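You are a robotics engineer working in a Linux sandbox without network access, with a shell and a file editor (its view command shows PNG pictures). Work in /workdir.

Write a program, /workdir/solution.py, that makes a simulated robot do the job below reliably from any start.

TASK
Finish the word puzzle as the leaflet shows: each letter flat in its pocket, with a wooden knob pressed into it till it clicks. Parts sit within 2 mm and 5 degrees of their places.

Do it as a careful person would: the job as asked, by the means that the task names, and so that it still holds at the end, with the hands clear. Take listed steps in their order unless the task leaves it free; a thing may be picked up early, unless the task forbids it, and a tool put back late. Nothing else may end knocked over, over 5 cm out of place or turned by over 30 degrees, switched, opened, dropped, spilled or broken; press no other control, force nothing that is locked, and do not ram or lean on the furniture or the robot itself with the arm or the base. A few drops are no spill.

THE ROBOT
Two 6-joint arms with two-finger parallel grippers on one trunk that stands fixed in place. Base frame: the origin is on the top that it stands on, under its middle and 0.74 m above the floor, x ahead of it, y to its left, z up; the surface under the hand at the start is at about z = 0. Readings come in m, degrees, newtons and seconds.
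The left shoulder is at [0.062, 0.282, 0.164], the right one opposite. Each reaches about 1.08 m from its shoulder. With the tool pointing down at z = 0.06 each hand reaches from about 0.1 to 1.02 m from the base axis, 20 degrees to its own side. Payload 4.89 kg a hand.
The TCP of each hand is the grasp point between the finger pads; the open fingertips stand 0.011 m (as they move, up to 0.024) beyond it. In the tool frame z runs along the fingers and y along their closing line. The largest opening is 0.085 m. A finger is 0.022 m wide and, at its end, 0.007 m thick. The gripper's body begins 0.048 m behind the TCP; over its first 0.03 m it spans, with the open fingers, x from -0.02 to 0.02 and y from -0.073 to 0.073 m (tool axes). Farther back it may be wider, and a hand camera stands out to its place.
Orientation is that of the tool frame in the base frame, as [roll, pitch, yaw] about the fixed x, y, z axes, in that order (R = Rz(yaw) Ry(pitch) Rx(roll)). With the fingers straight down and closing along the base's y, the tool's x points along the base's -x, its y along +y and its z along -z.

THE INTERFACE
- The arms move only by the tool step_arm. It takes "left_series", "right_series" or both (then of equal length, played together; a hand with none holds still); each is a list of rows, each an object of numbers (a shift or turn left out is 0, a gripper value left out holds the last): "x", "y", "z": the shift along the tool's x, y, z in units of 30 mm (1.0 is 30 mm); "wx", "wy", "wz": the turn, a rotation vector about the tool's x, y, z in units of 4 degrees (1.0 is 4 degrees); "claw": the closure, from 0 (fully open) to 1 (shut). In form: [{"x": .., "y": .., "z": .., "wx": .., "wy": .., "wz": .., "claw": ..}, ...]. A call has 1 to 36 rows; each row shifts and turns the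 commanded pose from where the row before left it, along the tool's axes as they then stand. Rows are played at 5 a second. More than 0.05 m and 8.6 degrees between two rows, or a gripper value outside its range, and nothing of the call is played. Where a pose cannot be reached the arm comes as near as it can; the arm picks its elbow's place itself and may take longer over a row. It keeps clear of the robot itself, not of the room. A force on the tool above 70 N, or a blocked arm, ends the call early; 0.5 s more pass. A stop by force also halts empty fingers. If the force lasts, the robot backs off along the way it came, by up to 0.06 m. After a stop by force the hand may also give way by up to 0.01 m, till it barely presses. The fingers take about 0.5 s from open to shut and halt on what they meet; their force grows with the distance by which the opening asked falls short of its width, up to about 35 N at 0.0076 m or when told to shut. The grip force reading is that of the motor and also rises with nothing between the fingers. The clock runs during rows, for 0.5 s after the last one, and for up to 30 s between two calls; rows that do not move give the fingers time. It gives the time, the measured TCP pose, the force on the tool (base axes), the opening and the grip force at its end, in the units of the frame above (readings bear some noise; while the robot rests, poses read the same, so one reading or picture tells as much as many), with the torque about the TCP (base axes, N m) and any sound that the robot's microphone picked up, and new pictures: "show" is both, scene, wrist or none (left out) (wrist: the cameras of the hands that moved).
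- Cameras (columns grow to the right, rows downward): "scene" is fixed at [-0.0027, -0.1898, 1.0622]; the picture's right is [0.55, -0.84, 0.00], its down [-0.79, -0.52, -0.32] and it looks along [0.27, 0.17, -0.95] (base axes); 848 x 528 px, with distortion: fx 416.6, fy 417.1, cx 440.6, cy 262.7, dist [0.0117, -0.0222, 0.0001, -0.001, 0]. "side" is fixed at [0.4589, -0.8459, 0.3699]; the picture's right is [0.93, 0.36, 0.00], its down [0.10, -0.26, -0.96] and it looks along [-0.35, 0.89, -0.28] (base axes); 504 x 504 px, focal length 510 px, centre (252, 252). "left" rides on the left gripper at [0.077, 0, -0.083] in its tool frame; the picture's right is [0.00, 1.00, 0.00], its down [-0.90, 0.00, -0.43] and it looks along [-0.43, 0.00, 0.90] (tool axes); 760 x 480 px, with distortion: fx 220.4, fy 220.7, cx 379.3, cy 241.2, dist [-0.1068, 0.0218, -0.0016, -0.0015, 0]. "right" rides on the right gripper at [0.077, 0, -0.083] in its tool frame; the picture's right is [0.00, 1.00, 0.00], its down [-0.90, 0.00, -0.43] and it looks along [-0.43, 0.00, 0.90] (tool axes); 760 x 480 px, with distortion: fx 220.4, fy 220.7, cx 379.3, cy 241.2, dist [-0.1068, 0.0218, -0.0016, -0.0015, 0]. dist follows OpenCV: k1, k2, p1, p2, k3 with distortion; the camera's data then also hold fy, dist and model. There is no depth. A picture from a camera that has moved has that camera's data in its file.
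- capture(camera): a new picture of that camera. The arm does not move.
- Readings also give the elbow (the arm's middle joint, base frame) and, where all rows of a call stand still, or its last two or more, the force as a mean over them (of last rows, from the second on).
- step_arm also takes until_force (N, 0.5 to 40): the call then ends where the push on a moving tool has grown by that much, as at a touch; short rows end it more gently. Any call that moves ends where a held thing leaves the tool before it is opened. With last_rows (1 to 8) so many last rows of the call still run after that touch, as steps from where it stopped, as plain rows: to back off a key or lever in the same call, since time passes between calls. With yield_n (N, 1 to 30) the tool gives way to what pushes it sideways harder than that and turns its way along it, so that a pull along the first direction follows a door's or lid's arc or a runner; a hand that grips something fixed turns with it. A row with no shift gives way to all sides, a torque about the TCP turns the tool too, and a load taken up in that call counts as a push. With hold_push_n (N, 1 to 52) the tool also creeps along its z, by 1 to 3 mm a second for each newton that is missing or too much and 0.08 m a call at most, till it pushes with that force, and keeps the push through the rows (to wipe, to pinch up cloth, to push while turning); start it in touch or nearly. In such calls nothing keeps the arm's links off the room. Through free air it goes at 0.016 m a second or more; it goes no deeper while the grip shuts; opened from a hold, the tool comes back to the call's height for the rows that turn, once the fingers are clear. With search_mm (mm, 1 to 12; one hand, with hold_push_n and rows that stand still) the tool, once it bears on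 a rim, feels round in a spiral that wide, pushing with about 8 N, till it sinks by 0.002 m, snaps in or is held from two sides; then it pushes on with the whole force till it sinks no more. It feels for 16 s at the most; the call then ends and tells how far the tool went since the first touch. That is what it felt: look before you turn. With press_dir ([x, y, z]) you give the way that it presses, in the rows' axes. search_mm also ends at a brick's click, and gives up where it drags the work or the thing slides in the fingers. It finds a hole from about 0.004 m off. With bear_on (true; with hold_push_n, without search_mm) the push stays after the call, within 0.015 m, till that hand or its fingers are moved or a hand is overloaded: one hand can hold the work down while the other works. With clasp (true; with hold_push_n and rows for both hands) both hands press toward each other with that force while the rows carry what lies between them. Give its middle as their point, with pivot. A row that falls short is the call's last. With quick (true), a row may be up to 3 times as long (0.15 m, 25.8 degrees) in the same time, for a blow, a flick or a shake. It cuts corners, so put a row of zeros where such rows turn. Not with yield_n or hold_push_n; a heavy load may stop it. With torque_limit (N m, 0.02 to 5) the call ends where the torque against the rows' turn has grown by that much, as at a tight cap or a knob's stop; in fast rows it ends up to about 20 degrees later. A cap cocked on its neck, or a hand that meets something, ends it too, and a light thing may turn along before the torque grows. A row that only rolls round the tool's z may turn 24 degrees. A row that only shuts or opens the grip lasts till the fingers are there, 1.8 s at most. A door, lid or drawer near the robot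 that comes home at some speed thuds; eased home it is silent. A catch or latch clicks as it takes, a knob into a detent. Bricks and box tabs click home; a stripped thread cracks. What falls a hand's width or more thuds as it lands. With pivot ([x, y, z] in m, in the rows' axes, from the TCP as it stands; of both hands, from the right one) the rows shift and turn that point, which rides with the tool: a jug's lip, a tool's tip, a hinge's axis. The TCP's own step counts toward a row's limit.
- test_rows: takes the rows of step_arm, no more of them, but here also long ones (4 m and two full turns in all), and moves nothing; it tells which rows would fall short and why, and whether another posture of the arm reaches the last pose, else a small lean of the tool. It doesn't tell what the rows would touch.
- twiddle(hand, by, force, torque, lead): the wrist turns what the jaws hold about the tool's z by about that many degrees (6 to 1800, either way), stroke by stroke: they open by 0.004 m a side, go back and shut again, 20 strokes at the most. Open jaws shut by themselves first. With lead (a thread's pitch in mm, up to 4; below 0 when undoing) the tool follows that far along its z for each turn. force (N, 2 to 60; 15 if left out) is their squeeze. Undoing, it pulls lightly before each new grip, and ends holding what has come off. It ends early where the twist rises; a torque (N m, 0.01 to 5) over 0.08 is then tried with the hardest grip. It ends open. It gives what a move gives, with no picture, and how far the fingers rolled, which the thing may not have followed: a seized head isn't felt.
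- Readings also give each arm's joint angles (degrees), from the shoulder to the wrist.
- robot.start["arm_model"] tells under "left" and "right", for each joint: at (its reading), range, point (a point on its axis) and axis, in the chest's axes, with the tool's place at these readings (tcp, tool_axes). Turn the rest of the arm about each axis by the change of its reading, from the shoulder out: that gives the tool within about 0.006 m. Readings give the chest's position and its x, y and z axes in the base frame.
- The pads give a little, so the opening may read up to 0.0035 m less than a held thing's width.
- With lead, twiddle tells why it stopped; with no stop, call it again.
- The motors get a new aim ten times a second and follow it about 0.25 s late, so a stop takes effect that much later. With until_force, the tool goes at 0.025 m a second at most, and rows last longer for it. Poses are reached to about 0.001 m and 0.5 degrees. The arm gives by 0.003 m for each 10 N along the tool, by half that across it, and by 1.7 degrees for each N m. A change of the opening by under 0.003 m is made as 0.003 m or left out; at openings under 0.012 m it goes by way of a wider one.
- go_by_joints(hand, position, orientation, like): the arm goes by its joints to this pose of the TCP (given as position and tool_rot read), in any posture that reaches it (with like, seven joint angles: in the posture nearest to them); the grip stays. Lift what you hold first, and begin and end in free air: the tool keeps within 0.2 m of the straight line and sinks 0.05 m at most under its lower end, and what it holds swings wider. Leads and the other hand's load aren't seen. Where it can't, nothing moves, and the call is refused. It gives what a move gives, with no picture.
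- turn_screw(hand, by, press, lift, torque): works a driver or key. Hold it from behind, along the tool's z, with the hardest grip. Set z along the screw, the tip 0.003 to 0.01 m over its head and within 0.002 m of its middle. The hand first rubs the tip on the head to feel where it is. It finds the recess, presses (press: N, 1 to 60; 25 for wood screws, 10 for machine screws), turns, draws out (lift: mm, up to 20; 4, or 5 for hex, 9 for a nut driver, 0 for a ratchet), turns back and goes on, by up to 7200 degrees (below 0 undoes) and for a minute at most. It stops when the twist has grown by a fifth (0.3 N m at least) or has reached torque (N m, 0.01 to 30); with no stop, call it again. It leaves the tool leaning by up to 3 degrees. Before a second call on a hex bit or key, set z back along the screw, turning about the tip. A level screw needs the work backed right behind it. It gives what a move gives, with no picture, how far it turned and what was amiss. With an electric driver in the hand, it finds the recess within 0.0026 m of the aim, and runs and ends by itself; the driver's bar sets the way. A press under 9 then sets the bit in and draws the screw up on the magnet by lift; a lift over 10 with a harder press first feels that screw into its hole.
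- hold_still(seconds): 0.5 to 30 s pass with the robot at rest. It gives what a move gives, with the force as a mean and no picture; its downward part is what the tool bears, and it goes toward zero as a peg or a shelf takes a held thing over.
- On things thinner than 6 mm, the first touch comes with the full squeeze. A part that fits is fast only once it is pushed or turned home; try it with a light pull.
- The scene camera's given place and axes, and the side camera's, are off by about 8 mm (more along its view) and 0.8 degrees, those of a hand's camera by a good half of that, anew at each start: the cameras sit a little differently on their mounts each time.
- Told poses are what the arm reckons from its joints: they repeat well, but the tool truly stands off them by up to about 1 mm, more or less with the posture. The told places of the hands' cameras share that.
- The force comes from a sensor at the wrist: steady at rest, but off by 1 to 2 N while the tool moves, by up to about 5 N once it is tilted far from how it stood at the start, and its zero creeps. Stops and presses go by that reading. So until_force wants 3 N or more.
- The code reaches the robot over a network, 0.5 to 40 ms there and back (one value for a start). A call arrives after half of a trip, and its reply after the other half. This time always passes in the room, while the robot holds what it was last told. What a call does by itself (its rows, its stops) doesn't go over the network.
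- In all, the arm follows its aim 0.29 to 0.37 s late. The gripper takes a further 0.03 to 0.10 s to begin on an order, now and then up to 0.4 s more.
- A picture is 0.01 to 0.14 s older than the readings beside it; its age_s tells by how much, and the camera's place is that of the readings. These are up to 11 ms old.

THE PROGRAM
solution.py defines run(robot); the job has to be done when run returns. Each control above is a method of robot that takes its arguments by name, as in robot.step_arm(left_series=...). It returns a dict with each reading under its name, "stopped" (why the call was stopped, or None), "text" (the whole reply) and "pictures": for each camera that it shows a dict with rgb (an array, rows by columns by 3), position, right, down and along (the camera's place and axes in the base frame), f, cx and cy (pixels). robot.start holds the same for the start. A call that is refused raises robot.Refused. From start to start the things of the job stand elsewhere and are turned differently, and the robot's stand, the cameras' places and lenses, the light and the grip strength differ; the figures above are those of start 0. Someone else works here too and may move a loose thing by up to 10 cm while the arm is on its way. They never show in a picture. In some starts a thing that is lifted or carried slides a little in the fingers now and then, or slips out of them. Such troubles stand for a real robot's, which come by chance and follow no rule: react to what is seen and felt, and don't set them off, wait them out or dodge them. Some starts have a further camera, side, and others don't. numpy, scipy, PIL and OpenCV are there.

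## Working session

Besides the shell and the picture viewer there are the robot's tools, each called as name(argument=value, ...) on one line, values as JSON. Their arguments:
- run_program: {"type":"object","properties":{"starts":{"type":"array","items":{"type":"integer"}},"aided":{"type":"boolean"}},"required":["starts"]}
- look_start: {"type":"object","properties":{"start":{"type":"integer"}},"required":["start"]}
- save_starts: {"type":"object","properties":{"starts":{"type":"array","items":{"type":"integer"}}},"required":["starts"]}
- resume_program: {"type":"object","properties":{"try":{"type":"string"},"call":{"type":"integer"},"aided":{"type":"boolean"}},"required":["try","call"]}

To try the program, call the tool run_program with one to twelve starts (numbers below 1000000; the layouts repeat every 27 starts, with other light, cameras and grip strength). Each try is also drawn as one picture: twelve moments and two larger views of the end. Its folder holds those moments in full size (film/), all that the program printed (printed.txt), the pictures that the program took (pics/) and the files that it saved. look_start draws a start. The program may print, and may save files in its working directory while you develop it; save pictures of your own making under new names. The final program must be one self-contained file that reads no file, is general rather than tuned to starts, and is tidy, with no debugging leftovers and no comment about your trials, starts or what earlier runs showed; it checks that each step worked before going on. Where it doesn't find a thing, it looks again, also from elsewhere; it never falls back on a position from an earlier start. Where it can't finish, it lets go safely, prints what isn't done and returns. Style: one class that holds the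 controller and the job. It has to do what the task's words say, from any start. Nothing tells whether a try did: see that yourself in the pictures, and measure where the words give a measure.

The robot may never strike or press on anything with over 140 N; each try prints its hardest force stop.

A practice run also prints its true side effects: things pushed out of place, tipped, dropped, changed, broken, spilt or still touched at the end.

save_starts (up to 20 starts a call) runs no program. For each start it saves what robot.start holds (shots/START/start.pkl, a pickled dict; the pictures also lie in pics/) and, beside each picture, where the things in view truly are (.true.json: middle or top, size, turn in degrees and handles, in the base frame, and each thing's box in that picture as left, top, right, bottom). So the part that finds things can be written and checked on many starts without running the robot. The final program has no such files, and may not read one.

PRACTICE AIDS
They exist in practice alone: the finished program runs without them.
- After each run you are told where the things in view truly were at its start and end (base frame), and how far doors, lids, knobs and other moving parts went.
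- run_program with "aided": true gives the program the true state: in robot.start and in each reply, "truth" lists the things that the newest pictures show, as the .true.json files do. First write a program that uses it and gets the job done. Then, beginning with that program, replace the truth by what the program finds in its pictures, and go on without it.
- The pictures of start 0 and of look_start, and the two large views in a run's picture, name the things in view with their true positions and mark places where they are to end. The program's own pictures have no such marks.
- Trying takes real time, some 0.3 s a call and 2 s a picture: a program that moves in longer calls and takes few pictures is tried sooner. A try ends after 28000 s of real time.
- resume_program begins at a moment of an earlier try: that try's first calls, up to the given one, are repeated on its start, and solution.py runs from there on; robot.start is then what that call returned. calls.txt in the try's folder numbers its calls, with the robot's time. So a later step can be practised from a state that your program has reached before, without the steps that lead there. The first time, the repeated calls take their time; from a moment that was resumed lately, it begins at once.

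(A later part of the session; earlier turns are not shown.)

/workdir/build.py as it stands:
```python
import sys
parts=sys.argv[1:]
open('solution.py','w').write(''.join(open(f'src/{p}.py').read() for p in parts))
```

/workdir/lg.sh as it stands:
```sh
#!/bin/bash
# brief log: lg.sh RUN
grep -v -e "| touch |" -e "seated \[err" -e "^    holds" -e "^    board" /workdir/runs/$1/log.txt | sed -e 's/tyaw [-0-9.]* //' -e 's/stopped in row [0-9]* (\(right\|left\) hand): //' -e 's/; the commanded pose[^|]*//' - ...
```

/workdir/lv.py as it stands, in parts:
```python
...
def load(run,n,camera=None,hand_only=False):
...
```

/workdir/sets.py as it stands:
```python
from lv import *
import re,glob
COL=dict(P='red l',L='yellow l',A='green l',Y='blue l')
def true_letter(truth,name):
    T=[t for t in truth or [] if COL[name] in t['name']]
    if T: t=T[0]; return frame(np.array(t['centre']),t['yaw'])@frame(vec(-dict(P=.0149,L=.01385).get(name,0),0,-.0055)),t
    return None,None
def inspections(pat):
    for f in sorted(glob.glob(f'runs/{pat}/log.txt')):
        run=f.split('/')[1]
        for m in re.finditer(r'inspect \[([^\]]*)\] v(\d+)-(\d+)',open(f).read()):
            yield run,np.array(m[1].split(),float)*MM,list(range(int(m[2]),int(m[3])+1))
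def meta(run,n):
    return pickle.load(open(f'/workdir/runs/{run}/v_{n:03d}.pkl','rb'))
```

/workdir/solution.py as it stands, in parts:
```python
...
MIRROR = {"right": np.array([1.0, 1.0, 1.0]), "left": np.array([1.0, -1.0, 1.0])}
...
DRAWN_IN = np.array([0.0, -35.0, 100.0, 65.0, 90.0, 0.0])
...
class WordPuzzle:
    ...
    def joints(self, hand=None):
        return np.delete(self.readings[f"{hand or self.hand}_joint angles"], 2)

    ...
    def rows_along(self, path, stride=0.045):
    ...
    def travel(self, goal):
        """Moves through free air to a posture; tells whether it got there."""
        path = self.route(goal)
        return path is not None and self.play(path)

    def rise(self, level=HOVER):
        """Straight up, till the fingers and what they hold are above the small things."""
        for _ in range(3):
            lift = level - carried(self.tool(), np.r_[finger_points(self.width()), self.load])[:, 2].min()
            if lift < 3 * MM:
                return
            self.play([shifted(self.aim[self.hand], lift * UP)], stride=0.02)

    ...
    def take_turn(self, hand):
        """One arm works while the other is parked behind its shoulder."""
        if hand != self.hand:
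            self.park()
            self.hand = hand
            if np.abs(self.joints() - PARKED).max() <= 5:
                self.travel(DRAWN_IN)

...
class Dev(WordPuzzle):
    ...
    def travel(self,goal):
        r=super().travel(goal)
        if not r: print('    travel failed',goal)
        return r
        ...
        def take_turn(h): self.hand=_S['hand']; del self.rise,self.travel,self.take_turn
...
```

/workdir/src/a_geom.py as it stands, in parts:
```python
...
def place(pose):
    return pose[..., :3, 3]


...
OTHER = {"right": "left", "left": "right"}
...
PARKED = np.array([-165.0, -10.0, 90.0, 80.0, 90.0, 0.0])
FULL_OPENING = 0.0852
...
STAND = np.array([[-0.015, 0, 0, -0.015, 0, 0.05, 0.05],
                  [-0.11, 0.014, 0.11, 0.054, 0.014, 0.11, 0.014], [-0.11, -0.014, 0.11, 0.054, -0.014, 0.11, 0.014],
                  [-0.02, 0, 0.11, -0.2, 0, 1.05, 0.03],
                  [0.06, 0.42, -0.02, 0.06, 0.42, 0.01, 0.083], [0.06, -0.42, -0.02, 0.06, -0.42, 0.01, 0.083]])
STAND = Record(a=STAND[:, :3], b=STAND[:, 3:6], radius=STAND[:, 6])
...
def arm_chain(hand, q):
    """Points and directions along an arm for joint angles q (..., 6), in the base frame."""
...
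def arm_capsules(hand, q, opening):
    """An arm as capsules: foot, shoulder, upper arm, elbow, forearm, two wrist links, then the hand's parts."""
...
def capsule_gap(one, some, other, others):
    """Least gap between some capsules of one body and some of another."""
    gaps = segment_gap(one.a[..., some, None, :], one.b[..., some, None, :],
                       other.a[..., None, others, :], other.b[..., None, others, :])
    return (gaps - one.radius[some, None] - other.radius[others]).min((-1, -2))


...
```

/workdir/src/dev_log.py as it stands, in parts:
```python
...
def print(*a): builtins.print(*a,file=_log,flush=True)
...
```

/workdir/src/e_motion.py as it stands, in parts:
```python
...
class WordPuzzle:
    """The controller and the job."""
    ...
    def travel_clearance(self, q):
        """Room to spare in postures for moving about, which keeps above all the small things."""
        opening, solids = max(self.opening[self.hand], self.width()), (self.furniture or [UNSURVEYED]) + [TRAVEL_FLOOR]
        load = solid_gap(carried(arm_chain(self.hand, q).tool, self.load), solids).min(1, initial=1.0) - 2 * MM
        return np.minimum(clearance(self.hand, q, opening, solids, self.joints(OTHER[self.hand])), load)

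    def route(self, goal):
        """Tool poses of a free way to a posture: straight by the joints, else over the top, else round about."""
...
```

```bash
cd /workdir && ./lg.sh 023_start25 150 | grep -B5 -A3 "came down on" | head -40; echo; ./lg.sh 023_start26 130 | grep "^take\|left the\|Setback\|travel f\|in hand\|PRESSED" | sed -e 's/ *<look[^>]*>//g' | head -70
```

```text
 A(201.6,363.1,-0.0 y-122.6 d-0.0 r-0.0) [err [-1.4 1.1 -0.5] tilt 0]
take right A(201.6,363.1,-0.0 y-122.6 d-0.0 r-0.0) az35 lean0 w69.2 open81.2 cost4.0 v57
 <come 0.93> ASTRAY [ -0.1 -0.1 -20.2 -0.2 0. -0. ] [ 69.8 51.7 59.8 111.3 90.2 -144.8]
 ASTRAY [ -0.1 -0.1 -20.1 -0.2 0. -0. ] [ 69.8 51.7 59.8 111.3 90.2 -144.8]
 lower short 20.1 take
Setback at the A: the fingers came down on something.
inspect [198.1 365.2 5.5] v58-60 t384.9
 A(202.0,362.5,-0.0 y-122.4 d0.0 r0.0) [err [-1. 0.5 -0.5] tilt 0]
take right A(202.0,362.5,-0.0 y-122.4 d0.0 r0.0) az35 lean0 w69.2 open81.2 cost3.7 v61
 <come 0.93> ASTRAY [ -0. -0.6 -20.2 0. -0. 0.2] [ 69.8 51.6 60. 111.6 90. -144.9]
 ASTRAY [ -0. -0.6 -20.2 0. -0. 0.2] [ 69.8 51.6 60. 111.6 90. -144.9]
 lower short 20.2 take
Setback at the A: the fingers came down on something.
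inspect [197.6 365.3 5.5] v62-64 t404.1
 A(201.7,362.4,-0.0 y-122.5 d0.0 r0.0) [err [-1.3 0.4 -0.5] tilt 0]
take right A(201.7,362.4,-0.0 y-122.5 d0.0 r0.0) az35 lean0 w69.2 open81.2 cost5.4 v65
 <come 0.93> ASTRAY [ -0.2 0.9 -19.9 -0.1 0.2 0.2] [ 69.7 51.4 60.5 112. 90.2 -144.7]
 ASTRAY [ -0.3 0.7 -20.1 -0.1 0.2 0.2] [ 69.7 51.4 60.4 112. 90.2 -144.7]
 lower short 20.1 take
Setback at the A: the fingers came down on something.
inspect [197.8 365.2 5.5] v66-68 t422.6
 A(201.6,362.4,-0.0 y-122.3 d0.0 r0.0) [err [-1.4 0.4 -0.5] tilt 0]
take right A(201.6,362.4,-0.0 y-122.3 d0.0 r0.0) az-55 lean-15 w53.9 open65.9 cost2.0 v69

take right P(254.3,-199.7,-0.0 y-66.4 d0.0 r-0.0) az-156 lean0 w45.3 open57.3 cost0.4 v14
 in hand v15 w45.2 [-0.2 0.3 -0. -0.1 -0.4 0.3] P(215.0,172.7,55.3 y-89.9 d-0.3 r0.2) [err [-1. -0.1 -0.1]
take right knob(125.8,281.4,7.7 y140.3 d7.3) az140 lean52 w15.0 open27.0 cost3.2 v22
 in hand v23 w14.5 [ 0.3 -0.3 0. -0. 0. -0.4] knob(208.3,172.9,88.3 y67.4 d89.6) [err [-0.7 -0. 0.3] tilt 
PRESSED P True 173.5
take right L(255.0,269.4,-0.0 y94.7 d0.0 r0.0) az-175 lean0 w15.5 open27.5 cost0.8 v30
 in hand v31 w15.5 [-0.6 0.4 -0. 0.3 0. 1.3] L(214.6,108.8,55.3 y-88.9 d0.0 r0.3) [err [ 0.8 -0. 0.8] tilt
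take right L(212.7,108.5,7.9 y-91.2 d-2.6 r-3.4) az-1 lean0 w15.5 open27.5 cost2.1 v35
 in hand v36 w15.5 [-0.5 -0.8 -0. 0.3 -0. 0.7] L(214.1,108.7,55.5 y-89.8 d-0.3 r0.3) [err [-0.8 -0.1 -0.9]
take right knob(383.3,206.7,8.0 y-148.4 d6.3) az32 lean0 w15.0 open27.0 cost0.0 v43
take right knob(355.7,243.9,7.6 y-149.2 d6.7) az-149 lean38 w15.0 open27.0 cost5.4 v47
 in hand v48 w14.5 [ 0.3 0.2 -0. 0. -0.1 0.7] knob(204.3,111.1,87.3 y143.7 d89.4) [err [-0.8 -0.9 1.3] til
take right knob(197.2,141.0,18.2 y-53.3 d7.5) az-53 lean0 w15.0 open27.0 cost5.9 v52
take right knob(291.4,277.7,8.1 y-67.2 d6.6) az-67 lean45 w15.0 open27.0 cost4.4 v56
 travel failed [ 70.7 69. 22.4 54.8 118.3 -32.6]
Setback at the L: the arm did not get where it was going.
take right knob(291.4,277.6,7.9 y-66.9 d6.2) az-67 lean45 w15.0 open27.0 cost4.4 v59
 travel failed [ 70.7 68.7 22.9 55.2 118.5 -32.9]
Setback at the L: the arm did not get where it was going.
take right knob(394.0,-211.6,7.5 y-80.4 d7.4) az-80 lean45 w15.0 open27.0 cost4.6 v62
 in hand v63 w14.5 [ 0.2 0.4 -0. 0. -0. 1.3] knob(206.5,109.0,89.0 y37.0 d88.5) [err [-0.3 0.2 1. ] tilt 1
PRESSED L True 462.9
take right A(248.5,385.3,-0.0 y-125.8 d0.0 r0.0) az-59 lean0 w53.9 open65.9 cost0.4 v70
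 in hand v71 w54.1 [-0.7 0.7 -0.1 1. 0.1 -0.4] A(213.7,28.5,55.0 y-90.7 d0.1 r0.8) [err [-0.4 -0.5 -0.5] t
take right knob(280.2,-34.4,4.5 y121.9 d-88.9) az-0 lean-40 w12.0 open24.0 cost3.6 v78
take right knob(292.3,-149.6,8.1 y-31.6 d6.6) az-32 lean52 w15.0 open27.0 cost3.2 v82
 in hand v83 w14.9 [-0.5 -0.2 -0. 0. 0.1 -0.1] knob(227.3,28.2,90.3 y153.5 d89.7) [err [-0.8 -0.8 1.3] til
PRESSED A True 617.3
take right Y(417.2,-93.0,-0.0 y-16.9 d-0.0 r-0.0) az-107 lean0 w15.5 open27.5 cost0.4 v90
 in hand v91 w15.5 [-0.3 -0.5 -0. -0.4 -0. -0.6] Y(212.9,-35.2,54.4 y-91.0 d0.1 r-0.0) [err [-1.1 -0.2 -0.
take right knob(291.2,277.8,7.6 y-66.7 d7.2) az-67 lean45 w15.0 open27.0 cost4.2 v98
 travel failed [ 70.8 68.6 23.1 55.4 118.6 -33. ]
Setback at the Y: the arm did not get where it was going.
take right knob(291.3,277.6,8.0 y-66.8 d6.5) az-67 lean45 w15.0 open27.0 cost4.4 v101
 travel failed [ 70.7 68.7 23. 55.2 118.5 -32.9]
Setback at the Y: the arm did not get where it was going.
take right knob(291.2,277.8,7.9 y-66.9 d6.2) az-67 lean45 w15.0 open27.0 cost4.8 v104
 travel failed [ 70.7 68.8 22.8 55.1 118.5 -32.8]
Setback at the Y: the arm did not get where it was going.
take right knob(291.3,277.8,7.8 y-66.8 d6.6) az113 lean0 w15.0 open27.0 cost1.0 v107
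take right knob(343.7,245.4,7.6 y-56.9 d7.3) az-57 lean52 w15.0 open27.0 cost3.2 v111
 in hand v112 w14.9 [ 1. -0.2 0. -0. -0.2 -0.2] knob(215.1,-36.7,86.9 y68.5 d89.4) [err [ 0.1 -0.6 0.9] ti
take right knob(208.8,-18.3,18.0 y-90.8 d-14.0) az-91 lean0 w12.0 open24.0 cost4.7 v116
take right knob(351.3,-116.2,7.8 y-120.9 d6.5) az-121 lean52 w15.0 open27.0 cost3.2 v120
 in hand v121 w14.5 [ 1.1 2.2 -0.4 0. 2.1 -1.4] knob(212.7,-35.0,88.0 y-114.3 d87.5) [err [-2.5 0.6 -0. ] 
take right knob(245.1,-40.5,18.2 y154.6 d-10.3) az-25 lean0 w12.0 open24.0 cost4.8 v125
 send | the held thing left the tool| [234.4 -35.6 81.3] w0.0 [ 0.1 0.1 -0.1]
Setback at the Y: a part has slipped out.
take right knob(243.7,-37.4,18.3 y153.3 d-10.1) az153 lean0 w12.0 open24.0 cost4.8 v129
 send | the held thing left the tool| [232.9 -33.9 80.5] w0.0 [ 0.3 -0.3 -0.3]
Setback at the Y: a part has slipped out.
take right knob(242.0,-37.4,18.1 y150.9 d-14.6) az151 lean0 w12.0 open24.0 cost4.5 v133
 send | the held thing left the tool| [230.8 -32.3 80.6] w0.0 [ 0.5 0. -0.2]
Setback at the Y: a part has slipped out.
take right knob(241.4,-38.4,17.9 y151.5 d-15.1) az-29 lean0 w12.0 open24.0 cost5.4 v137
take right knob(284.9,-157.5,7.7 y112.1 d7.0) az112 lean52 w15.0 open27.0 cost3.1 v141
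 in hand v142 w14.5 [ 0.1 0.4 -0. 0. 0. 1.1] knob(213.9,-34.9,88.4 y17.5 d89.1) [err [-0. -0.8 -0.6] tilt 
PRESSED Y True 1026.1
```

```bash
cd /workdir; sed -e 's/ *<[a-z]* [0-9.]*>//g' -e 's/send until_force=5.0//' -e 's/  */ /g' runs/023_start26/log.txt | awk '/in hand v48|in hand v112|in hand v121|in hand v142/{p=1} /^take|^press/{if(p)print; p=0} p' | cut -c1-150; grep -A3 "w12.0" runs/02[023]*/log.txt | grep "holds" | cut -c6-60 | tr '\n' ';'; cat > u33.py <<'E'
from sets import *
d=meta('023_start26',55)
c=WordPuzzle.__new__(WordPuzzle)
for k in ('cameras','flats','knobs','fixed','furniture','hand'): setattr(c,k,d[k])
c.random=np.random.default_rng(0); c.load=np.empty((0,3)); c.opening=dict(right=.027,left=.085)
c.width=lambda:.085; c.joints=lambda h=None: d['q'] if h in(None,'right') else PARKED
g=np.array([70.7,69.,22.4,54.8,118.3,-32.6])
print(d['q'],c.travel_clearance(np.array([d['q'],g])),c.route(g) is None)
q=np.linspace(d['q'],g,21); print(c.travel_clearance(q)*1e3); print(place(arm_chain('right',q).tool)[:,2]*1e3)
E
python u33.py
```

```text
 in hand v48 w14.5 [ 0.3 0.2 -0. 0. -0.1 0.7] knob(204.3,111.1,87.3 y143.7 d89.4) [err [-0.8 -0.9 1.3] tyaw 74.0 tilt 0]
 board [-0.9 0.2 -0.1] az89 lean-46 [206.2 129.5 48.9]
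 | touch | [212.5 129.8 50.3] w14.5 [ 0.7 -0.1 2.6]
 | touch | [212.5 129.8 50.3] w14.5 [ 0.4 -0.4 2.5]
 lower short 6.4 stand_in
 | touch | [206.4 128.8 48.9] w14.5 [ 0.5 -0.5 1.4]
 | touch | [206.5 129. 48.8] w14.5 [-0.3 -1.6 7.5]
 lower short 3.5 stand_in
 send hold_push_n=8 | | [206.5 129.3 48.5] w14.5 [ 0.2 -1.4 7.1]
inspect [206.8 103.4 10.5] v49-51 t336.2
 L(214.2,109.2,5.0 y-90.4 d-0.0 r0.0) seated [err [-0.9 0.4 -0.5] tyaw -90.0 tilt 0]
 knob(197.2,141.0,18.2 y-53.3 d7.5) [err [-0.5 0.8 -1. ] tyaw 63.0 tilt 83]
take right knob(197.2,141.0,18.2 y-53.3 d7.5) az-53 lean0 w15.0 open27.0 cost5.9 v52
 in hand v112 w14.9 [ 1. -0.2 0. -0. -0.2 -0.2] knob(215.1,-36.7,86.9 y68.5 d89.4) [err [ 0.1 -0.6 0.9] tyaw -49.0 tilt 2]
 board [0.4 0. 0.1] az120 lean-31 [205.7 -21.6 53.8]
 | touch | [211.8 -21. 54.3] w14.9 [ 0.9 -0.4 1.2]
 | touch | [211.8 -20.9 54.2] w14.9 [ 1.1 -0.9 1.4]
 lower short 5.4 stand_in
 | touch | [205.9 -21.3 53.3] w14.5 [ 2. -0.7 8.7]
 | touch | [206. -20.9 52.5] w14.5 [ 0.4 -0.3 1.3]
 lower short 3.3 stand_in
 send hold_push_n=8 | | [206.1 -20.6 52.3] w14.5 [-0.2 -1.7 6.7]
inspect [219.1 -35.5 10.5] v113-115 t778.5
 Y(214.1,-36.1,5.0 y-90.0 d-0.0 r0.0) seated [err [-0.9 -0.1 -0.5] tyaw -90.0 tilt 0]
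 knob(208.8,-18.3,18.0 y-90.8 d-14.0) [err [-0.3 -0. -0.8] tyaw 47.0 tilt 108]
take right knob(208.8,-18.3,18.0 y-90.8 d-14.0) az-91 lean0 w12.0 open24.0 cost4.7 v116
 in hand v121 w14.5 [ 1.1 2.2 -0.4 0. 2.1 -1.4] knob(212.7,-35.0,88.0 y-114.3 d87.5) [err [-2.5 0.6 -0. ] tyaw 43.0 tilt 0]
 board [-0.4 0.4 -0.4] az31 lean-29 [229. -30. 54.6]
 | touch | [236.4 -29.6 54.6] w14.5 [0.5 0.3 1.8]
 | touch | [236.3 -29.6 54.6] w14.5 [0.1 0.1 2.3]
 lower short 5.0 stand_in
 | touch | [228.6 -30.3 53.7] w14.5 [0.4 0.5 1.3]
 | touch | [228.6 -30.2 53.2] w14.5 [ 0.1 -0.3 8.4]
 lower short 3.6 stand_in
 send hold_push_n=8 | | [228.9 -30.2 53.4] w14.5 [-0.2 -0.4 6.7]
inspect [219.2 -36.1 10.5] v122-124 t853.8
 Y(214.0,-36.3,5.0 y-90.1 d-0.0 r0.0) seated [err [-1. -0.3 -0.5] tyaw -90.0 tilt 0]
 knob(245.1,-40.5,18.2 y154.6 d-10.3) [err [ 3.1 -1.7 -1.2] tyaw 66.0 tilt 103]
take right knob(245.1,-40.5,18.2 y154.6 d-10.3) az-25 lean0 w12.0 open24.0 cost4.8 v125
 in hand v142 w14.5 [ 0.1 0.4 -0. 0. 0. 1.1] knob(213.9,-34.9,88.4 y17.5 d89.1) [err [-0. -0.8 -0.6] tyaw -91.0 tilt 1]
 board [ 0.3 0.4 -0. ] az-76 lean-31 [218. -51.3 53.3]
 | touch | [224.8 -50.7 53.1] w14.5 [-0.1 1.7 -0.4]
 | touch | [224.8 -50.9 53. ] w14.5 [-0.1 1. 0.3]
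 lower short 4.7 stand_in
 | touch | [218.5 -51.3 51.6] w14.5 [-0.7 -0.1 6.2]
 | touch | [218.6 -51.2 51.5] w14.5 [ 0. 1.2 -0.5]
 lower short 3.5 stand_in
 send hold_push_n=8 | | [218.9 -51.2 50.8] w14.5 [-1.2 0.2 7.3]
inspect [218.9 -35.3 10.5] v143-145 t1006.0
 Y(214.2,-35.5,5.0 y-90.7 d-0.0 r0.0) seated [err [-0.8 -0.5 -0.5] tyaw -90.0 tilt 0]
 knob(214.3,-35.4,39.6 y157.4 d82.8) [err [-1.8 0.1 -0.3] tyaw -90.0 tilt 2]
press Y
020_start7/log.txt-    holds w11.1 [ 0.7  0.  -0.7  0.2;020_start8/log.txt-    holds w14.3 [-0.2  0.   0.   0.3;022_start12/log.txt-    holds w15.2 [-0.1 -0.  -0.5 29.;023_start26/log.txt-    holds w11.6 [   0.6    0.     0;023_start26/log.txt-    holds w14.5 [ 0.1  0.   0.1 -0.;023_start26/log.txt-    holds w11.2 [ 0.3  0.  -0.5  0.;023_start49/log.txt-    holds w14.0 [-0.1  0.  -0.9 -0.;[  67.8   40.2   78.3  118.6   90.  -112. ] [0.01 0.01] False
[  5.44   1.76  -1.73  -4.81  -7.47  -9.68 -11.41 -12.64 -13.36 -13.57 -13.24 -12.39 -11.01  -9.12  -6.71  -3.82  -0.45   3.37   7.62   8.     8.  ]
[59.74 57.93 56.41 55.19 54.27 53.65 53.32 53.29 53.55 54.08 54.9  55.98 57.32 58.91 60.74 62.8  65.08 67.55 70.21 73.05 76.05]
```

```bash
cd /workdir && python - <<'E'
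import glob,re,numpy as np
R=[]
for fn in sorted(glob.glob('runs/02[023]*/log.txt')):
    L=open(fn).read().split('\n'); lev=None; z=None
    for i,l in enumerate(L):
        m=re.search(r'\[\s*(\S+)\s+(\S+)\s+(\S+)\s*\] w(\S+) \[\s*(\S+)\s+(\S+)\s+(\S+)\s*\]',l)
        if 'in hand' in l: lev=None; n=0
        if m and 'touch' in l: z=float(m[3]); f=float(m[7])
        if 'lower short' in l and 'stand_in' in l:
            n+=1
            if lev is None: lev=z
        if m and 'hold_push_n=8' in l and 'stand_in' in L[i-1]:
            nxt=next((x for x in L[i+1:] if re.match('take|press|Setback|scan|ROLL',x)),'')
            R.append((round(lev-float(m[3]),1),round(lev-z,1),nxt[:5]=='press',fn[5:16],n,'snap' in l,round(float(np.hypot(float(m[5]),float(m[6]))),1)))
R.sort(); print(len(R))
print(' '.join(f"{r[0]}/{r[1]}{'' if r[2] else 'FELL:'+r[3]}{'snap' if r[5] else ''}" for r in R))
print([ (r[3],r[0],r[6]) for r in R if r[0]<2.0])
E
grep -h "hold_push_n.*snap" runs/023_start26/log.txt | cut -c1-100
```

```text
137
1.0/0.9 1.1/1.0 1.1/1.0 1.2/1.1 1.2/1.1 1.2/1.4FELL:023_start26 1.3/1.2 1.4/1.0 1.4/1.3 1.4/1.3 1.4/1.3 1.4/1.3 1.5/1.1 1.5/1.2 1.5/1.3 1.5/1.3 1.5/1.4 1.5/1.4 1.5/1.4 1.6/1.2 1.6/1.3 1.6/1.3 1.6/1.5 1.6/1.5 1.7/1.0 1.7/1.4 1.7/1.4 1.7/1.5 1.7/1.5 1.7/1.5 1.7/1.5 1.7/1.5 1.7/1.5 1.7/1.6 1.7/1.6 1.7/1.6 1.7/1.6 1.7/1.6 1.7/1.6 1.7/1.6 1.8/1.4 1.8/1.5FELL:023_start26 1.8/1.5 1.8/1.5 1.8/1.7 1.8/1.7 1.8/1.7 1.8/1.7 1.9/1.2 1.9/1.6 1.9/1.6 1.9/1.7FELL:023_start26 1.9/1.7 1.9/1.7 1.9/1.8 2.0/1.4 2.0/1.5 2.0/1.8 2.0/1.9 2.1/1.6 2.1/1.6 2.1/1.8 2.1/1.9 2.2/1.2 2.2/1.5 2.2/1.5 2.2/1.7 2.2/1.7 2.2/2.0 2.3/2.0FELL:023_start49 2.3/2.2 2.3/2.2 2.4/1.8 2.4/2.0 2.4/2.1 2.5/1.5 2.5/1.6 2.5/1.6 2.5/1.8 2.5/1.8 2.5/2.3 2.6/2.0 2.6/2.2 2.6/2.2 2.6/2.3 2.6/2.5 2.7/1.2 2.7/1.8FELL:022_start12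 2.7/1.9 2.7/2.2 2.7/2.3 2.7/2.4 2.7/2.4 2.7/2.4 2.7/2.4 2.7/2.6 2.8/1.6 2.8/1.6 2.8/1.8 2.8/2.2 2.8/2.5 2.9/1.6 2.9/1.9 2.9/2.1 2.9/2.1 2.9/2.4 3.0/1.2 3.0/2.2 3.0/2.3 3.0/2.3 3.0/2.5 3.0/2.7 3.1/0.0 3.1/1.5 3.1/1.8 3.1/2.2 3.1/2.2 3.1/2.2 3.1/2.2 3.1/2.5 3.1/2.5 3.1/2.5 3.1/2.6 3.2/1.8 3.2/2.4 3.2/2.7 3.2/3.0 3.3/2.3 3.3/2.8 3.4/2.5 3.4/3.0 3.5/2.5 3.6/2.1 3.6/2.3 3.6/2.8 3.9/2.3 4.8/2.4
[('022_start18', 1.0, 1.0), ('020_start4/', 1.1, 2.6), ('023_start13', 1.1, 1.3), ('022_start21', 1.2, 0.1), ('023_start13', 1.2, 5.6), ('023_start26', 1.2, 0.4), ('020_start0/', 1.3, 1.8), ('023_start14', 1.4, 3.1), ('020_start2/', 1.4, 0.8), ('020_start3/', 1.4, 1.8), ('023_start14', 1.4, 1.1), ('023_start49', 1.4, 2.3), ('020_start10', 1.5, 2.9), ('022_start19', 1.5, 2.3), ('022_start13', 1.5, 5.9), ('023_start14', 1.5, 3.0), ('020_start10', 1.5, 1.1), ('022_start23', 1.5, 1.3), ('023_start49', 1.5, 1.4), ('022_start15', 1.6, 3.0), ('023_start15', 1.6, 1.1), ('023_start38', 1.6, 1.5), ('022_start17', 1.6, 1.4), ('023_start13', 1.6, 1.5), ('020_start1/', 1.7, 1.9), ('022_start18', 1.7, 1.9), ('023_start15', 1.7, 0.6), ('020_start7/', 1.7, 1.1), ('020_start8/', 1.7, 1.6), ('022_start13', 1.7, 1.8), ('022_start13', 1.7, 0.8), ('023_start15', 1.7, 3.2), ('023_start26', 1.7, 2.1), ('020_start2/', 1.7, 2.6), ('022_start12', 1.7, 2.0), ('022_start16', 1.7, 2.0), ('022_start22', 1.7, 2.4), ('023_start46', 1.7, 1.3), ('023_start46', 1.7, 2.6), ('023_start49', 1.7, 1.1), ('023_start38', 1.8, 2.4), ('023_start26', 1.8, 1.4), ('020_start7/', 1.8, 1.9), ('023_start25', 1.8, 1.7), ('020_start11', 1.8, 1.6), ('022_start20', 1.8, 1.5), ('023_start28', 1.8, 2.3), ('023_start38', 1.8, 1.7), ('023_start26', 1.9, 2.1), ('020_start8/', 1.9, 0.9), ('022_start21', 1.9, 2.0), ('023_start26', 1.9, 1.7), ('020_start6/',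 1.9, 0.5), ('022_start21', 1.9, 0.3), ('023_start46', 1.9, 2.0)]
    send hold_push_n=19 |  | snap [208.8 172.2  61.2] w0.0 [-0.  -2.4 16.9]
    send hold_push_n=14 |  | snap [205.7 109.4  61.3] w0.0 [-0.5 -0.9 12.2]
    send hold_push_n=19 |  | snap [227.7  28.5  61.4] w0.0 [-1.  -0.9 16.1]
    send hold_push_n=19 |  | snap [214.  -35.1  61.2] w0.0 [ 0.9 -2.2 16.7]
```

```bash
cd /workdir && grep -B2 "travel failed" runs/023_start26/log.txt runs/023_start39/log.txt runs/022_start21/log.txt | cut -c6-170 | grep -v "^$" | head -16; grep -h ASTRAY runs/02[023]*/log.txt | sed 's/.*ASTRAY//' | tr -d '[]' | awk '{d=sqrt($1*$1+$2*$2); if (d>3 || $3<-3 || $3>14) print}' | cut -c1-110 | head -30
```

```text
023_start26/log.txt-take right knob(291.4,277.7,8.1 y-67.2 d6.6) az-67 lean45 w15.0 open27.0 cost4.4 v56
023_start26/log.txt-    ASTRAY [ -5.3   6.8 -14.   -0.3  -8.9 -12.2] [ 70.1  62.7  32.   65.6 112.6 -48.5]
023_start26/log.txt:    travel failed [ 70.7  69.   22.4  54.8 118.3 -32.6]
023_start26/log.txt-take right knob(291.4,277.6,7.9 y-66.9 d6.2) az-67 lean45 w15.0 open27.0 cost4.4 v59
023_start26/log.txt-    ASTRAY [-12.8  -0.7  -7.4  -1.2  -9.1  -3.8] [ 69.7  64.   30.9  66.  112.6 -40.7]
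023_start26/log.txt:    travel failed [ 70.7  68.7  22.9  55.2 118.5 -32.9]
023_start26/log.txt-take right knob(291.2,277.8,7.6 y-66.7 d7.2) az-67 lean45 w15.0 open27.0 cost4.2 v98
023_start26/log.txt-    ASTRAY [  7.6 -10.   -5.6  -1.9  -4.3   7.8] [ 69.3  66.2  25.5  59.1 115.6 -28. ]
023_start26/log.txt:    travel failed [ 70.8  68.6  23.1  55.4 118.6 -33. ]
023_start26/log.txt-take right knob(291.3,277.6,8.0 y-66.8 d6.5) az-67 lean45 w15.0 open27.0 cost4.4 v101
023_start26/log.txt-    ASTRAY [-13.3   6.1 -17.3  -2.1 -10.8   6.8] [ 70.1  62.6  32.2  67.6 111.3 -30.5]
023_start26/log.txt:    travel failed [ 70.7  68.7  23.   55.2 118.5 -32.9]
023_start26/log.txt-take right knob(291.2,277.8,7.9 y-66.9 d6.2) az-67 lean45 w15.0 open27.0 cost4.8 v104
023_start26/log.txt-    ASTRAY [ 5.5 -5.6 -7.6 -1.6 -5.2  5. ] [ 69.5  65.3  27.2  60.5 115.1 -30.7]
023_start26/log.txt:    travel failed [ 70.7  68.8  22.8  55.1 118.5 -32.8]
023_start39/log.txt-    holds w14.7 [-0.2  0.   0.6  0.2  0.   0. ]
   4.8   1.8  -0.6  -0.9   1.2 -11.4 69.3 66.2 29.1 94.5 88.8 12.9
 10.8 -0.2 29.  -0.2 -0.   0.1   67.7   63.4   35.1   87.5   73.2 -123.7
 10.5 -0.  29.1 -0.   0.  -0.    67.7   63.4   35.2   87.5   73.2 -123.7
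 10.6 -0.1 29.  -0.   0.  -0.    67.7   63.4   35.2   87.5   73.2 -123.7
  1.8  5.4 17.3 -1.4  0.2 -0.   53.1   7.8 127.5 135.9  89.7 -66.7
  15.9  -0.4 -11.6  -0.1   0.    0.2  34.7  -3.1 153.8 132.2  40.5  66.4
  22.8  -0.3 -16.7   0.    0.1   0.3 67.5 31.4 94.  74.3 78.4  8.9
  15.2  -0.1 -11.   -0.   -0.3  -0.   34.2  -2.8 153.7 131.7  41.   65.2
  21.7   0.8 -15.9  -0.2   0.3  -0.  63.5 29.1 98.7 77.7 72.  14.7
  18.   -0.2 -15.3   0.   -0.2  -0.1 67.2 31.8 93.9 74.8 78.1  9.6
  14.2   0.4 -10.9  -0.1   0.3   0.2  33.7  -2.6 154.1 132.1  40.5  65.2
  16.   -0.6 -11.5   0.1   0.   -0.4  34.7  -3.2 153.8 132.1  40.5  65.9
  16.2   0.4 -11.3   0.   -0.2   0.3  35.   -3.  153.4 132.   40.7  66.5
 -2.7 -1.5  9.9  0.3 -0.7 -0.   60.6  18.7 113.3 132.3  90.  150.6
  11.8  10.2   0.5  -0.2   1.7 -14.1  69.8  38.5  82.9 133.9  85.3 -34.3
  -0.1  -0.1 -20.2  -0.2   0.   -0.    69.8   51.7   59.8  111.3   90.2 -144.8
  -0.1  -0.1 -20.1  -0.2   0.   -0.    69.8   51.7   59.8  111.3   90.2 -144.8
  -0.   -0.6 -20.2   0.   -0.    0.2   69.8   51.6   60.   111.6   90.  -144.9
  -0.   -0.6 -20.2   0.   -0.    0.2   69.8   51.6   60.   111.6   90.  -144.9
  -0.2   0.9 -19.9  -0.1   0.2   0.2   69.7   51.4   60.5  112.    90.2 -144.7
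  -0.3   0.7 -20.1  -0.1   0.2   0.2   69.7   51.4   60.4  112.    90.2 -144.7
  -5.3   6.8 -14.   -0.3  -8.9 -12.2  70.1  62.7  32.   65.6 112.6 -48.5
 -12.8  -0.7  -7.4  -1.2  -9.1  -3.8  69.7  64.   30.9  66.  112.6 -40.7
   7.6 -10.   -5.6  -1.9  -4.3   7.8  69.3  66.2  25.5  59.1 115.6 -28. 
 -13.3   6.1 -17.3  -2.1 -10.8   6.8  70.1  62.6  32.2  67.6 111.3 -30.5
  5.5 -5.6 -7.6 -1.6 -5.2  5.   69.5  65.3  27.2  60.5 115.1 -30.7
```

```bash
cd /workdir && cat > u34.py <<'E'
from sets import *
def gaps(q,hand='right'):
    a=arm_capsules(hand,np.array([q]),.03); o=arm_capsules(OTHER[hand],PARKED,FULL_OPENING)
    return np.array([capsule_gap(a,np.s_[i:i+1],STAND,np.s_[j:k])[0] for i in (2,3,4) for j,k in((1,3),(3,4))]+[capsule_gap(a,np.s_[2:],o,np.s_[:])[0]])*1e3
print('upper-plate upper-pole elbow-plate elbow-pole fore-plate fore-pole other')
for q in ([69.3,66.2,29.1,94.5,88.8,12.9],[67.7,63.4,35.1,87.5,73.2,-123.7],[69.8,38.5,82.9,133.9,85.3,-34.3],[69.8,51.7,59.8,111.3,90.2,-144.8],[70.1,62.7,32.,65.6,112.6,-48.5],[69.3,66.2,25.5,59.1,115.6,-28],[69.7,64,30.9,66,112.6,-40.7]): print(q[:3],gaps(q).round(0))
Q=[]
for f in glob.glob('runs/02[023]*/v_*.pkl'):
    d=pickle.load(open(f,'rb'))
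    if d['hand']=='right' and d['q'][0]>60: Q.append(np.r_[d['q'][:3],gaps(d['q'])])
Q=np.array(Q); np.save('Q.npy',Q)
for c in (4,6): print('reached, least col',c); print(Q[np.argsort(Q[:,c])[:8]].round(0))
E
python u34.py
```

```text
upper-plate upper-pole elbow-plate elbow-pole fore-plate fore-pole other
[69.3, 66.2, 29.1] [137.  41. 157.  36. 215. 187.  50.]
[67.7, 63.4, 35.1] [152.  53. 176.  48. 235. 200.  36.]
[69.8, 38.5, 82.9] [255.  94. 332.  76. 245. 199.  45.]
[69.8, 51.7, 59.8] [208.  58. 251.  44. 255. 196.  44.]
[70.1, 62.7, 32.0] [156.  40. 180.  32. 231. 185.  56.]
[69.3, 66.2, 25.5] [137.  41. 157.  36. 215. 187.  63.]
[69.7, 64, 30.9] [149.  41. 171.  34. 225. 186.  61.]
reached, least col 4
[[ 88.  54.  29. 215.  11. 239. -15. 257.  79.  35.]
 [ 96.  56.  34. 216.  29. 228.  -6. 239.  18.  74.]
 [ 94.  53.  41. 228.  31. 248.   3. 249.  35.  65.]
 [ 69.  66.  29. 138.  40. 158.  35. 215. 187.  39.]
 [ 70.  62.  44. 162.  41. 187.  31. 226. 185.  54.]
 [ 68.  73.  25. 100.  42. 113.  46. 186. 193.  68.]
 [ 68.  71.  17. 110.  43. 125.  45. 194. 193.  78.]
 [ 68.  70.  18. 115.  43. 131.  44. 199. 193.  76.]]
reached, least col 6
[[ 88.  54.  29. 215.  11. 239. -15. 257.  79.  35.]
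 [ 96.  56.  34. 216.  29. 228.  -6. 239.  18.  74.]
 [ 94.  53.  41. 228.  31. 248.   3. 249.  35.  65.]
 [ 93.  49.  48. 247.  45. 273.  20. 262.  41.  57.]
 [ 94.  49.  48. 249.  50. 273.  23. 263.  31.  64.]
 [ 70.  62.  44. 162.  41. 187.  31. 226. 185.  54.]
 [ 69.  66.  29. 138.  40. 158.  35. 215. 187.  39.]
 [ 70.  57.  51. 186.  48. 219.  35. 244. 190.  49.]]
```

```bash
cd /workdir && cat > u35.py <<'E'
from sets import *
for f in sorted(glob.glob('runs/02[023]*/v_*.pkl')):
    d=pickle.load(open(f,'rb'))
    if d['hand']=='right' and d['q'][0]>80 and d['q'][1]>45: print(f[5:],d['tag'],d['q'].round(0),(place(d['tool'])*1e3).round(0),(place(arm_chain('right',d['q']).tool)*1e3).round(0))
E
python u35.py | head -12
cat > exp_t.py <<'E'

def run(robot):
    c = WordPuzzle(robot)
    for hand in MIRROR:
        c.hand = hand; c.rise(0.33)
        if hand == "right": c.travel(DRAWN_IN)
    c.take_turn("right")
    for goal in ([70.7,69.,22.4,54.8,118.3,-32.6],[69.9,54.0,59.5,113.3,90.2,-144.8],[67.7,65.4,35.1,89.5,73.2,-123.7],[88,54,29,90,90,0],[80,54,50,105,90,0],[72,62,44,105,90,0]):
        goal=np.array(goal); pre=goal-[14,12,0,0,0,0]
        c.travel(pre)
        path=arm_chain("right",np.linspace(c.joints(),goal,16)[1:]).tool
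        r=robot.test_rows(right_series=c.rows_along(path))
        print(goal, r["text"][:520].replace("\n"," "))
E
python build.py a_geom b_shapes c_camera d_find d_grips e_motion f_job && cat exp_t.py >> solution.py
```

```text
020_start7/v_187.pkl look_at [ 88.  54.  29.  83.  90. -92.] [-40. 417. 220.] [-39. 417. 219.]
022_start12/v_127.pkl look_at [  96.   56.   34.  103.  105. -131.] [-97. 464. 195.] [-98. 464. 195.]
022_start12/v_152.pkl look_at [  94.   53.   41.  113.   96. -163.] [-102.  475.  195.] [-103.  475.  194.]
022_start12/v_179.pkl look_at [  93.   49.   48.  117.   96. -163.] [-96. 456. 195.] [-96. 457. 195.]
023_start34/v_030.pkl look_at [  94.   49.   48.  114.  101. -147.] [-95. 446. 195.] [-94. 446. 196.]
```

run_program(starts=[26], aided=true)

```text
start 26: the program ran to its end; ended at 33 s after 17 calls; force stops 0; side effects: none; picture: runs/024_start26/film.png
truly, at the start (base frame, m): red letter middle [0.261, -0.213, 0.006], turned -66.0 degrees; yellow letter middle [0.254, 0.283, 0.006], turned 95.0 degrees; green letter middle [0.249, 0.385, 0.006], turned -125.0 degrees; blue letter middle [0.418, -0.093, 0.006], turned -17.0 degrees; wooden knob middle [0.396, -0.221, 0.006], turned -14.0 degrees; wooden knob middle [0.119, 0.287, 0.006], turned 74.0 degrees; wooden knob middle [0.376, 0.202, 0.006], turned 146.0 degrees; wooden knob middle [0.281, -0.034, 0.014], turned -6.0 degrees; leaflet middle [0.584, 0.007, 0.133], turned -90.0 degrees; knob block middle [0.335, 0.06, 0.009], turned -90.0 degrees; brown supply box middle [0.57, 0.58, 0.05], turned -85.0 degrees; white supply box middle [0.56, -0.47, 0.05], turned -92.0 degrees; puzzle board middle [0.215, 0.06, 0.006], turned -90.0 degrees
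truly, at the end (base frame, m): red letter middle [0.261, -0.213, 0.006], turned -66.0 degrees; yellow letter middle [0.254, 0.283, 0.006], turned 95.0 degrees; green letter middle [0.249, 0.385, 0.006], turned -125.0 degrees; blue letter middle [0.418, -0.093, 0.006], turned -17.0 degrees; wooden knob middle [0.396, -0.221, 0.006], turned -14.0 degrees; wooden knob middle [0.119, 0.287, 0.006], turned 74.0 degrees; wooden knob middle [0.376, 0.202, 0.006], turned 146.0 degrees; wooden knob middle [0.281, -0.034, 0.014], turned -6.0 degrees; white supply box middle [0.3, 0.56, 0.028], turned -87.0 degrees; brown supply box middle [0.57, 0.58, 0.05], turned -85.0 degrees; knob block middle [0.335, 0.06, 0.009], turned -90.0 degrees; puzzle board middle [0.215, 0.06, 0.006], turned -90.0 degrees; leaflet middle [0.584, 0.007, 0.133], turned -90.0 degrees
[ 70.7  69.   22.4  54.8 118.3 -32.6] right hand would fall short: row 14, 15 (row 14: the arm would meet the robot's body; short by 0.012 m and 1.0 degrees; no clear posture reaches the last pose from here; it does with the tool turned by [14.0, 6.0, 0.0] degrees about the base axes)
[  69.9   54.    59.5  113.3   90.2 -144.8] right hand would fall short: row 15 (row 15: the arm would meet the robot's body; short by 0.006 m and 0.0 degrees; no clear posture reaches the last pose from here; it does with the tool turned by [12.0, 9.0, 0.0] degrees about the base axes)
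[  67.7   65.4   35.1   89.5   73.2 -123.7] every row is in reach
[88 54 29 90 90  0] right hand would fall short: row 1, 2, 3, 4, 5, 6, 7, 8, 9, 10, 11, 12, 13, 14, 15 (row 1: the arm would meet the other arm; short by 0.019 m and 1.0 degrees; no clear posture reaches the last pose from here; it does with the tool turned by [20.0, -22.0, -3.0] degrees about the base axes)
[ 80  54  50 105  90   0] right hand would fall short: row 6, 7, 8, 9, 10, 11, 12, 13, 14, 15 (row 6: the arm would meet the other arm; short by 0.015 m and 1.0 degrees; no clear posture reaches the last pose from here)
[ 72  62  44 105  90   0] right hand would fall short: row 13, 14, 15 (row 13: the arm would meet the robot's body; short by 0.008 m and 1.0 degrees; no clear posture reaches the last pose from here)
```

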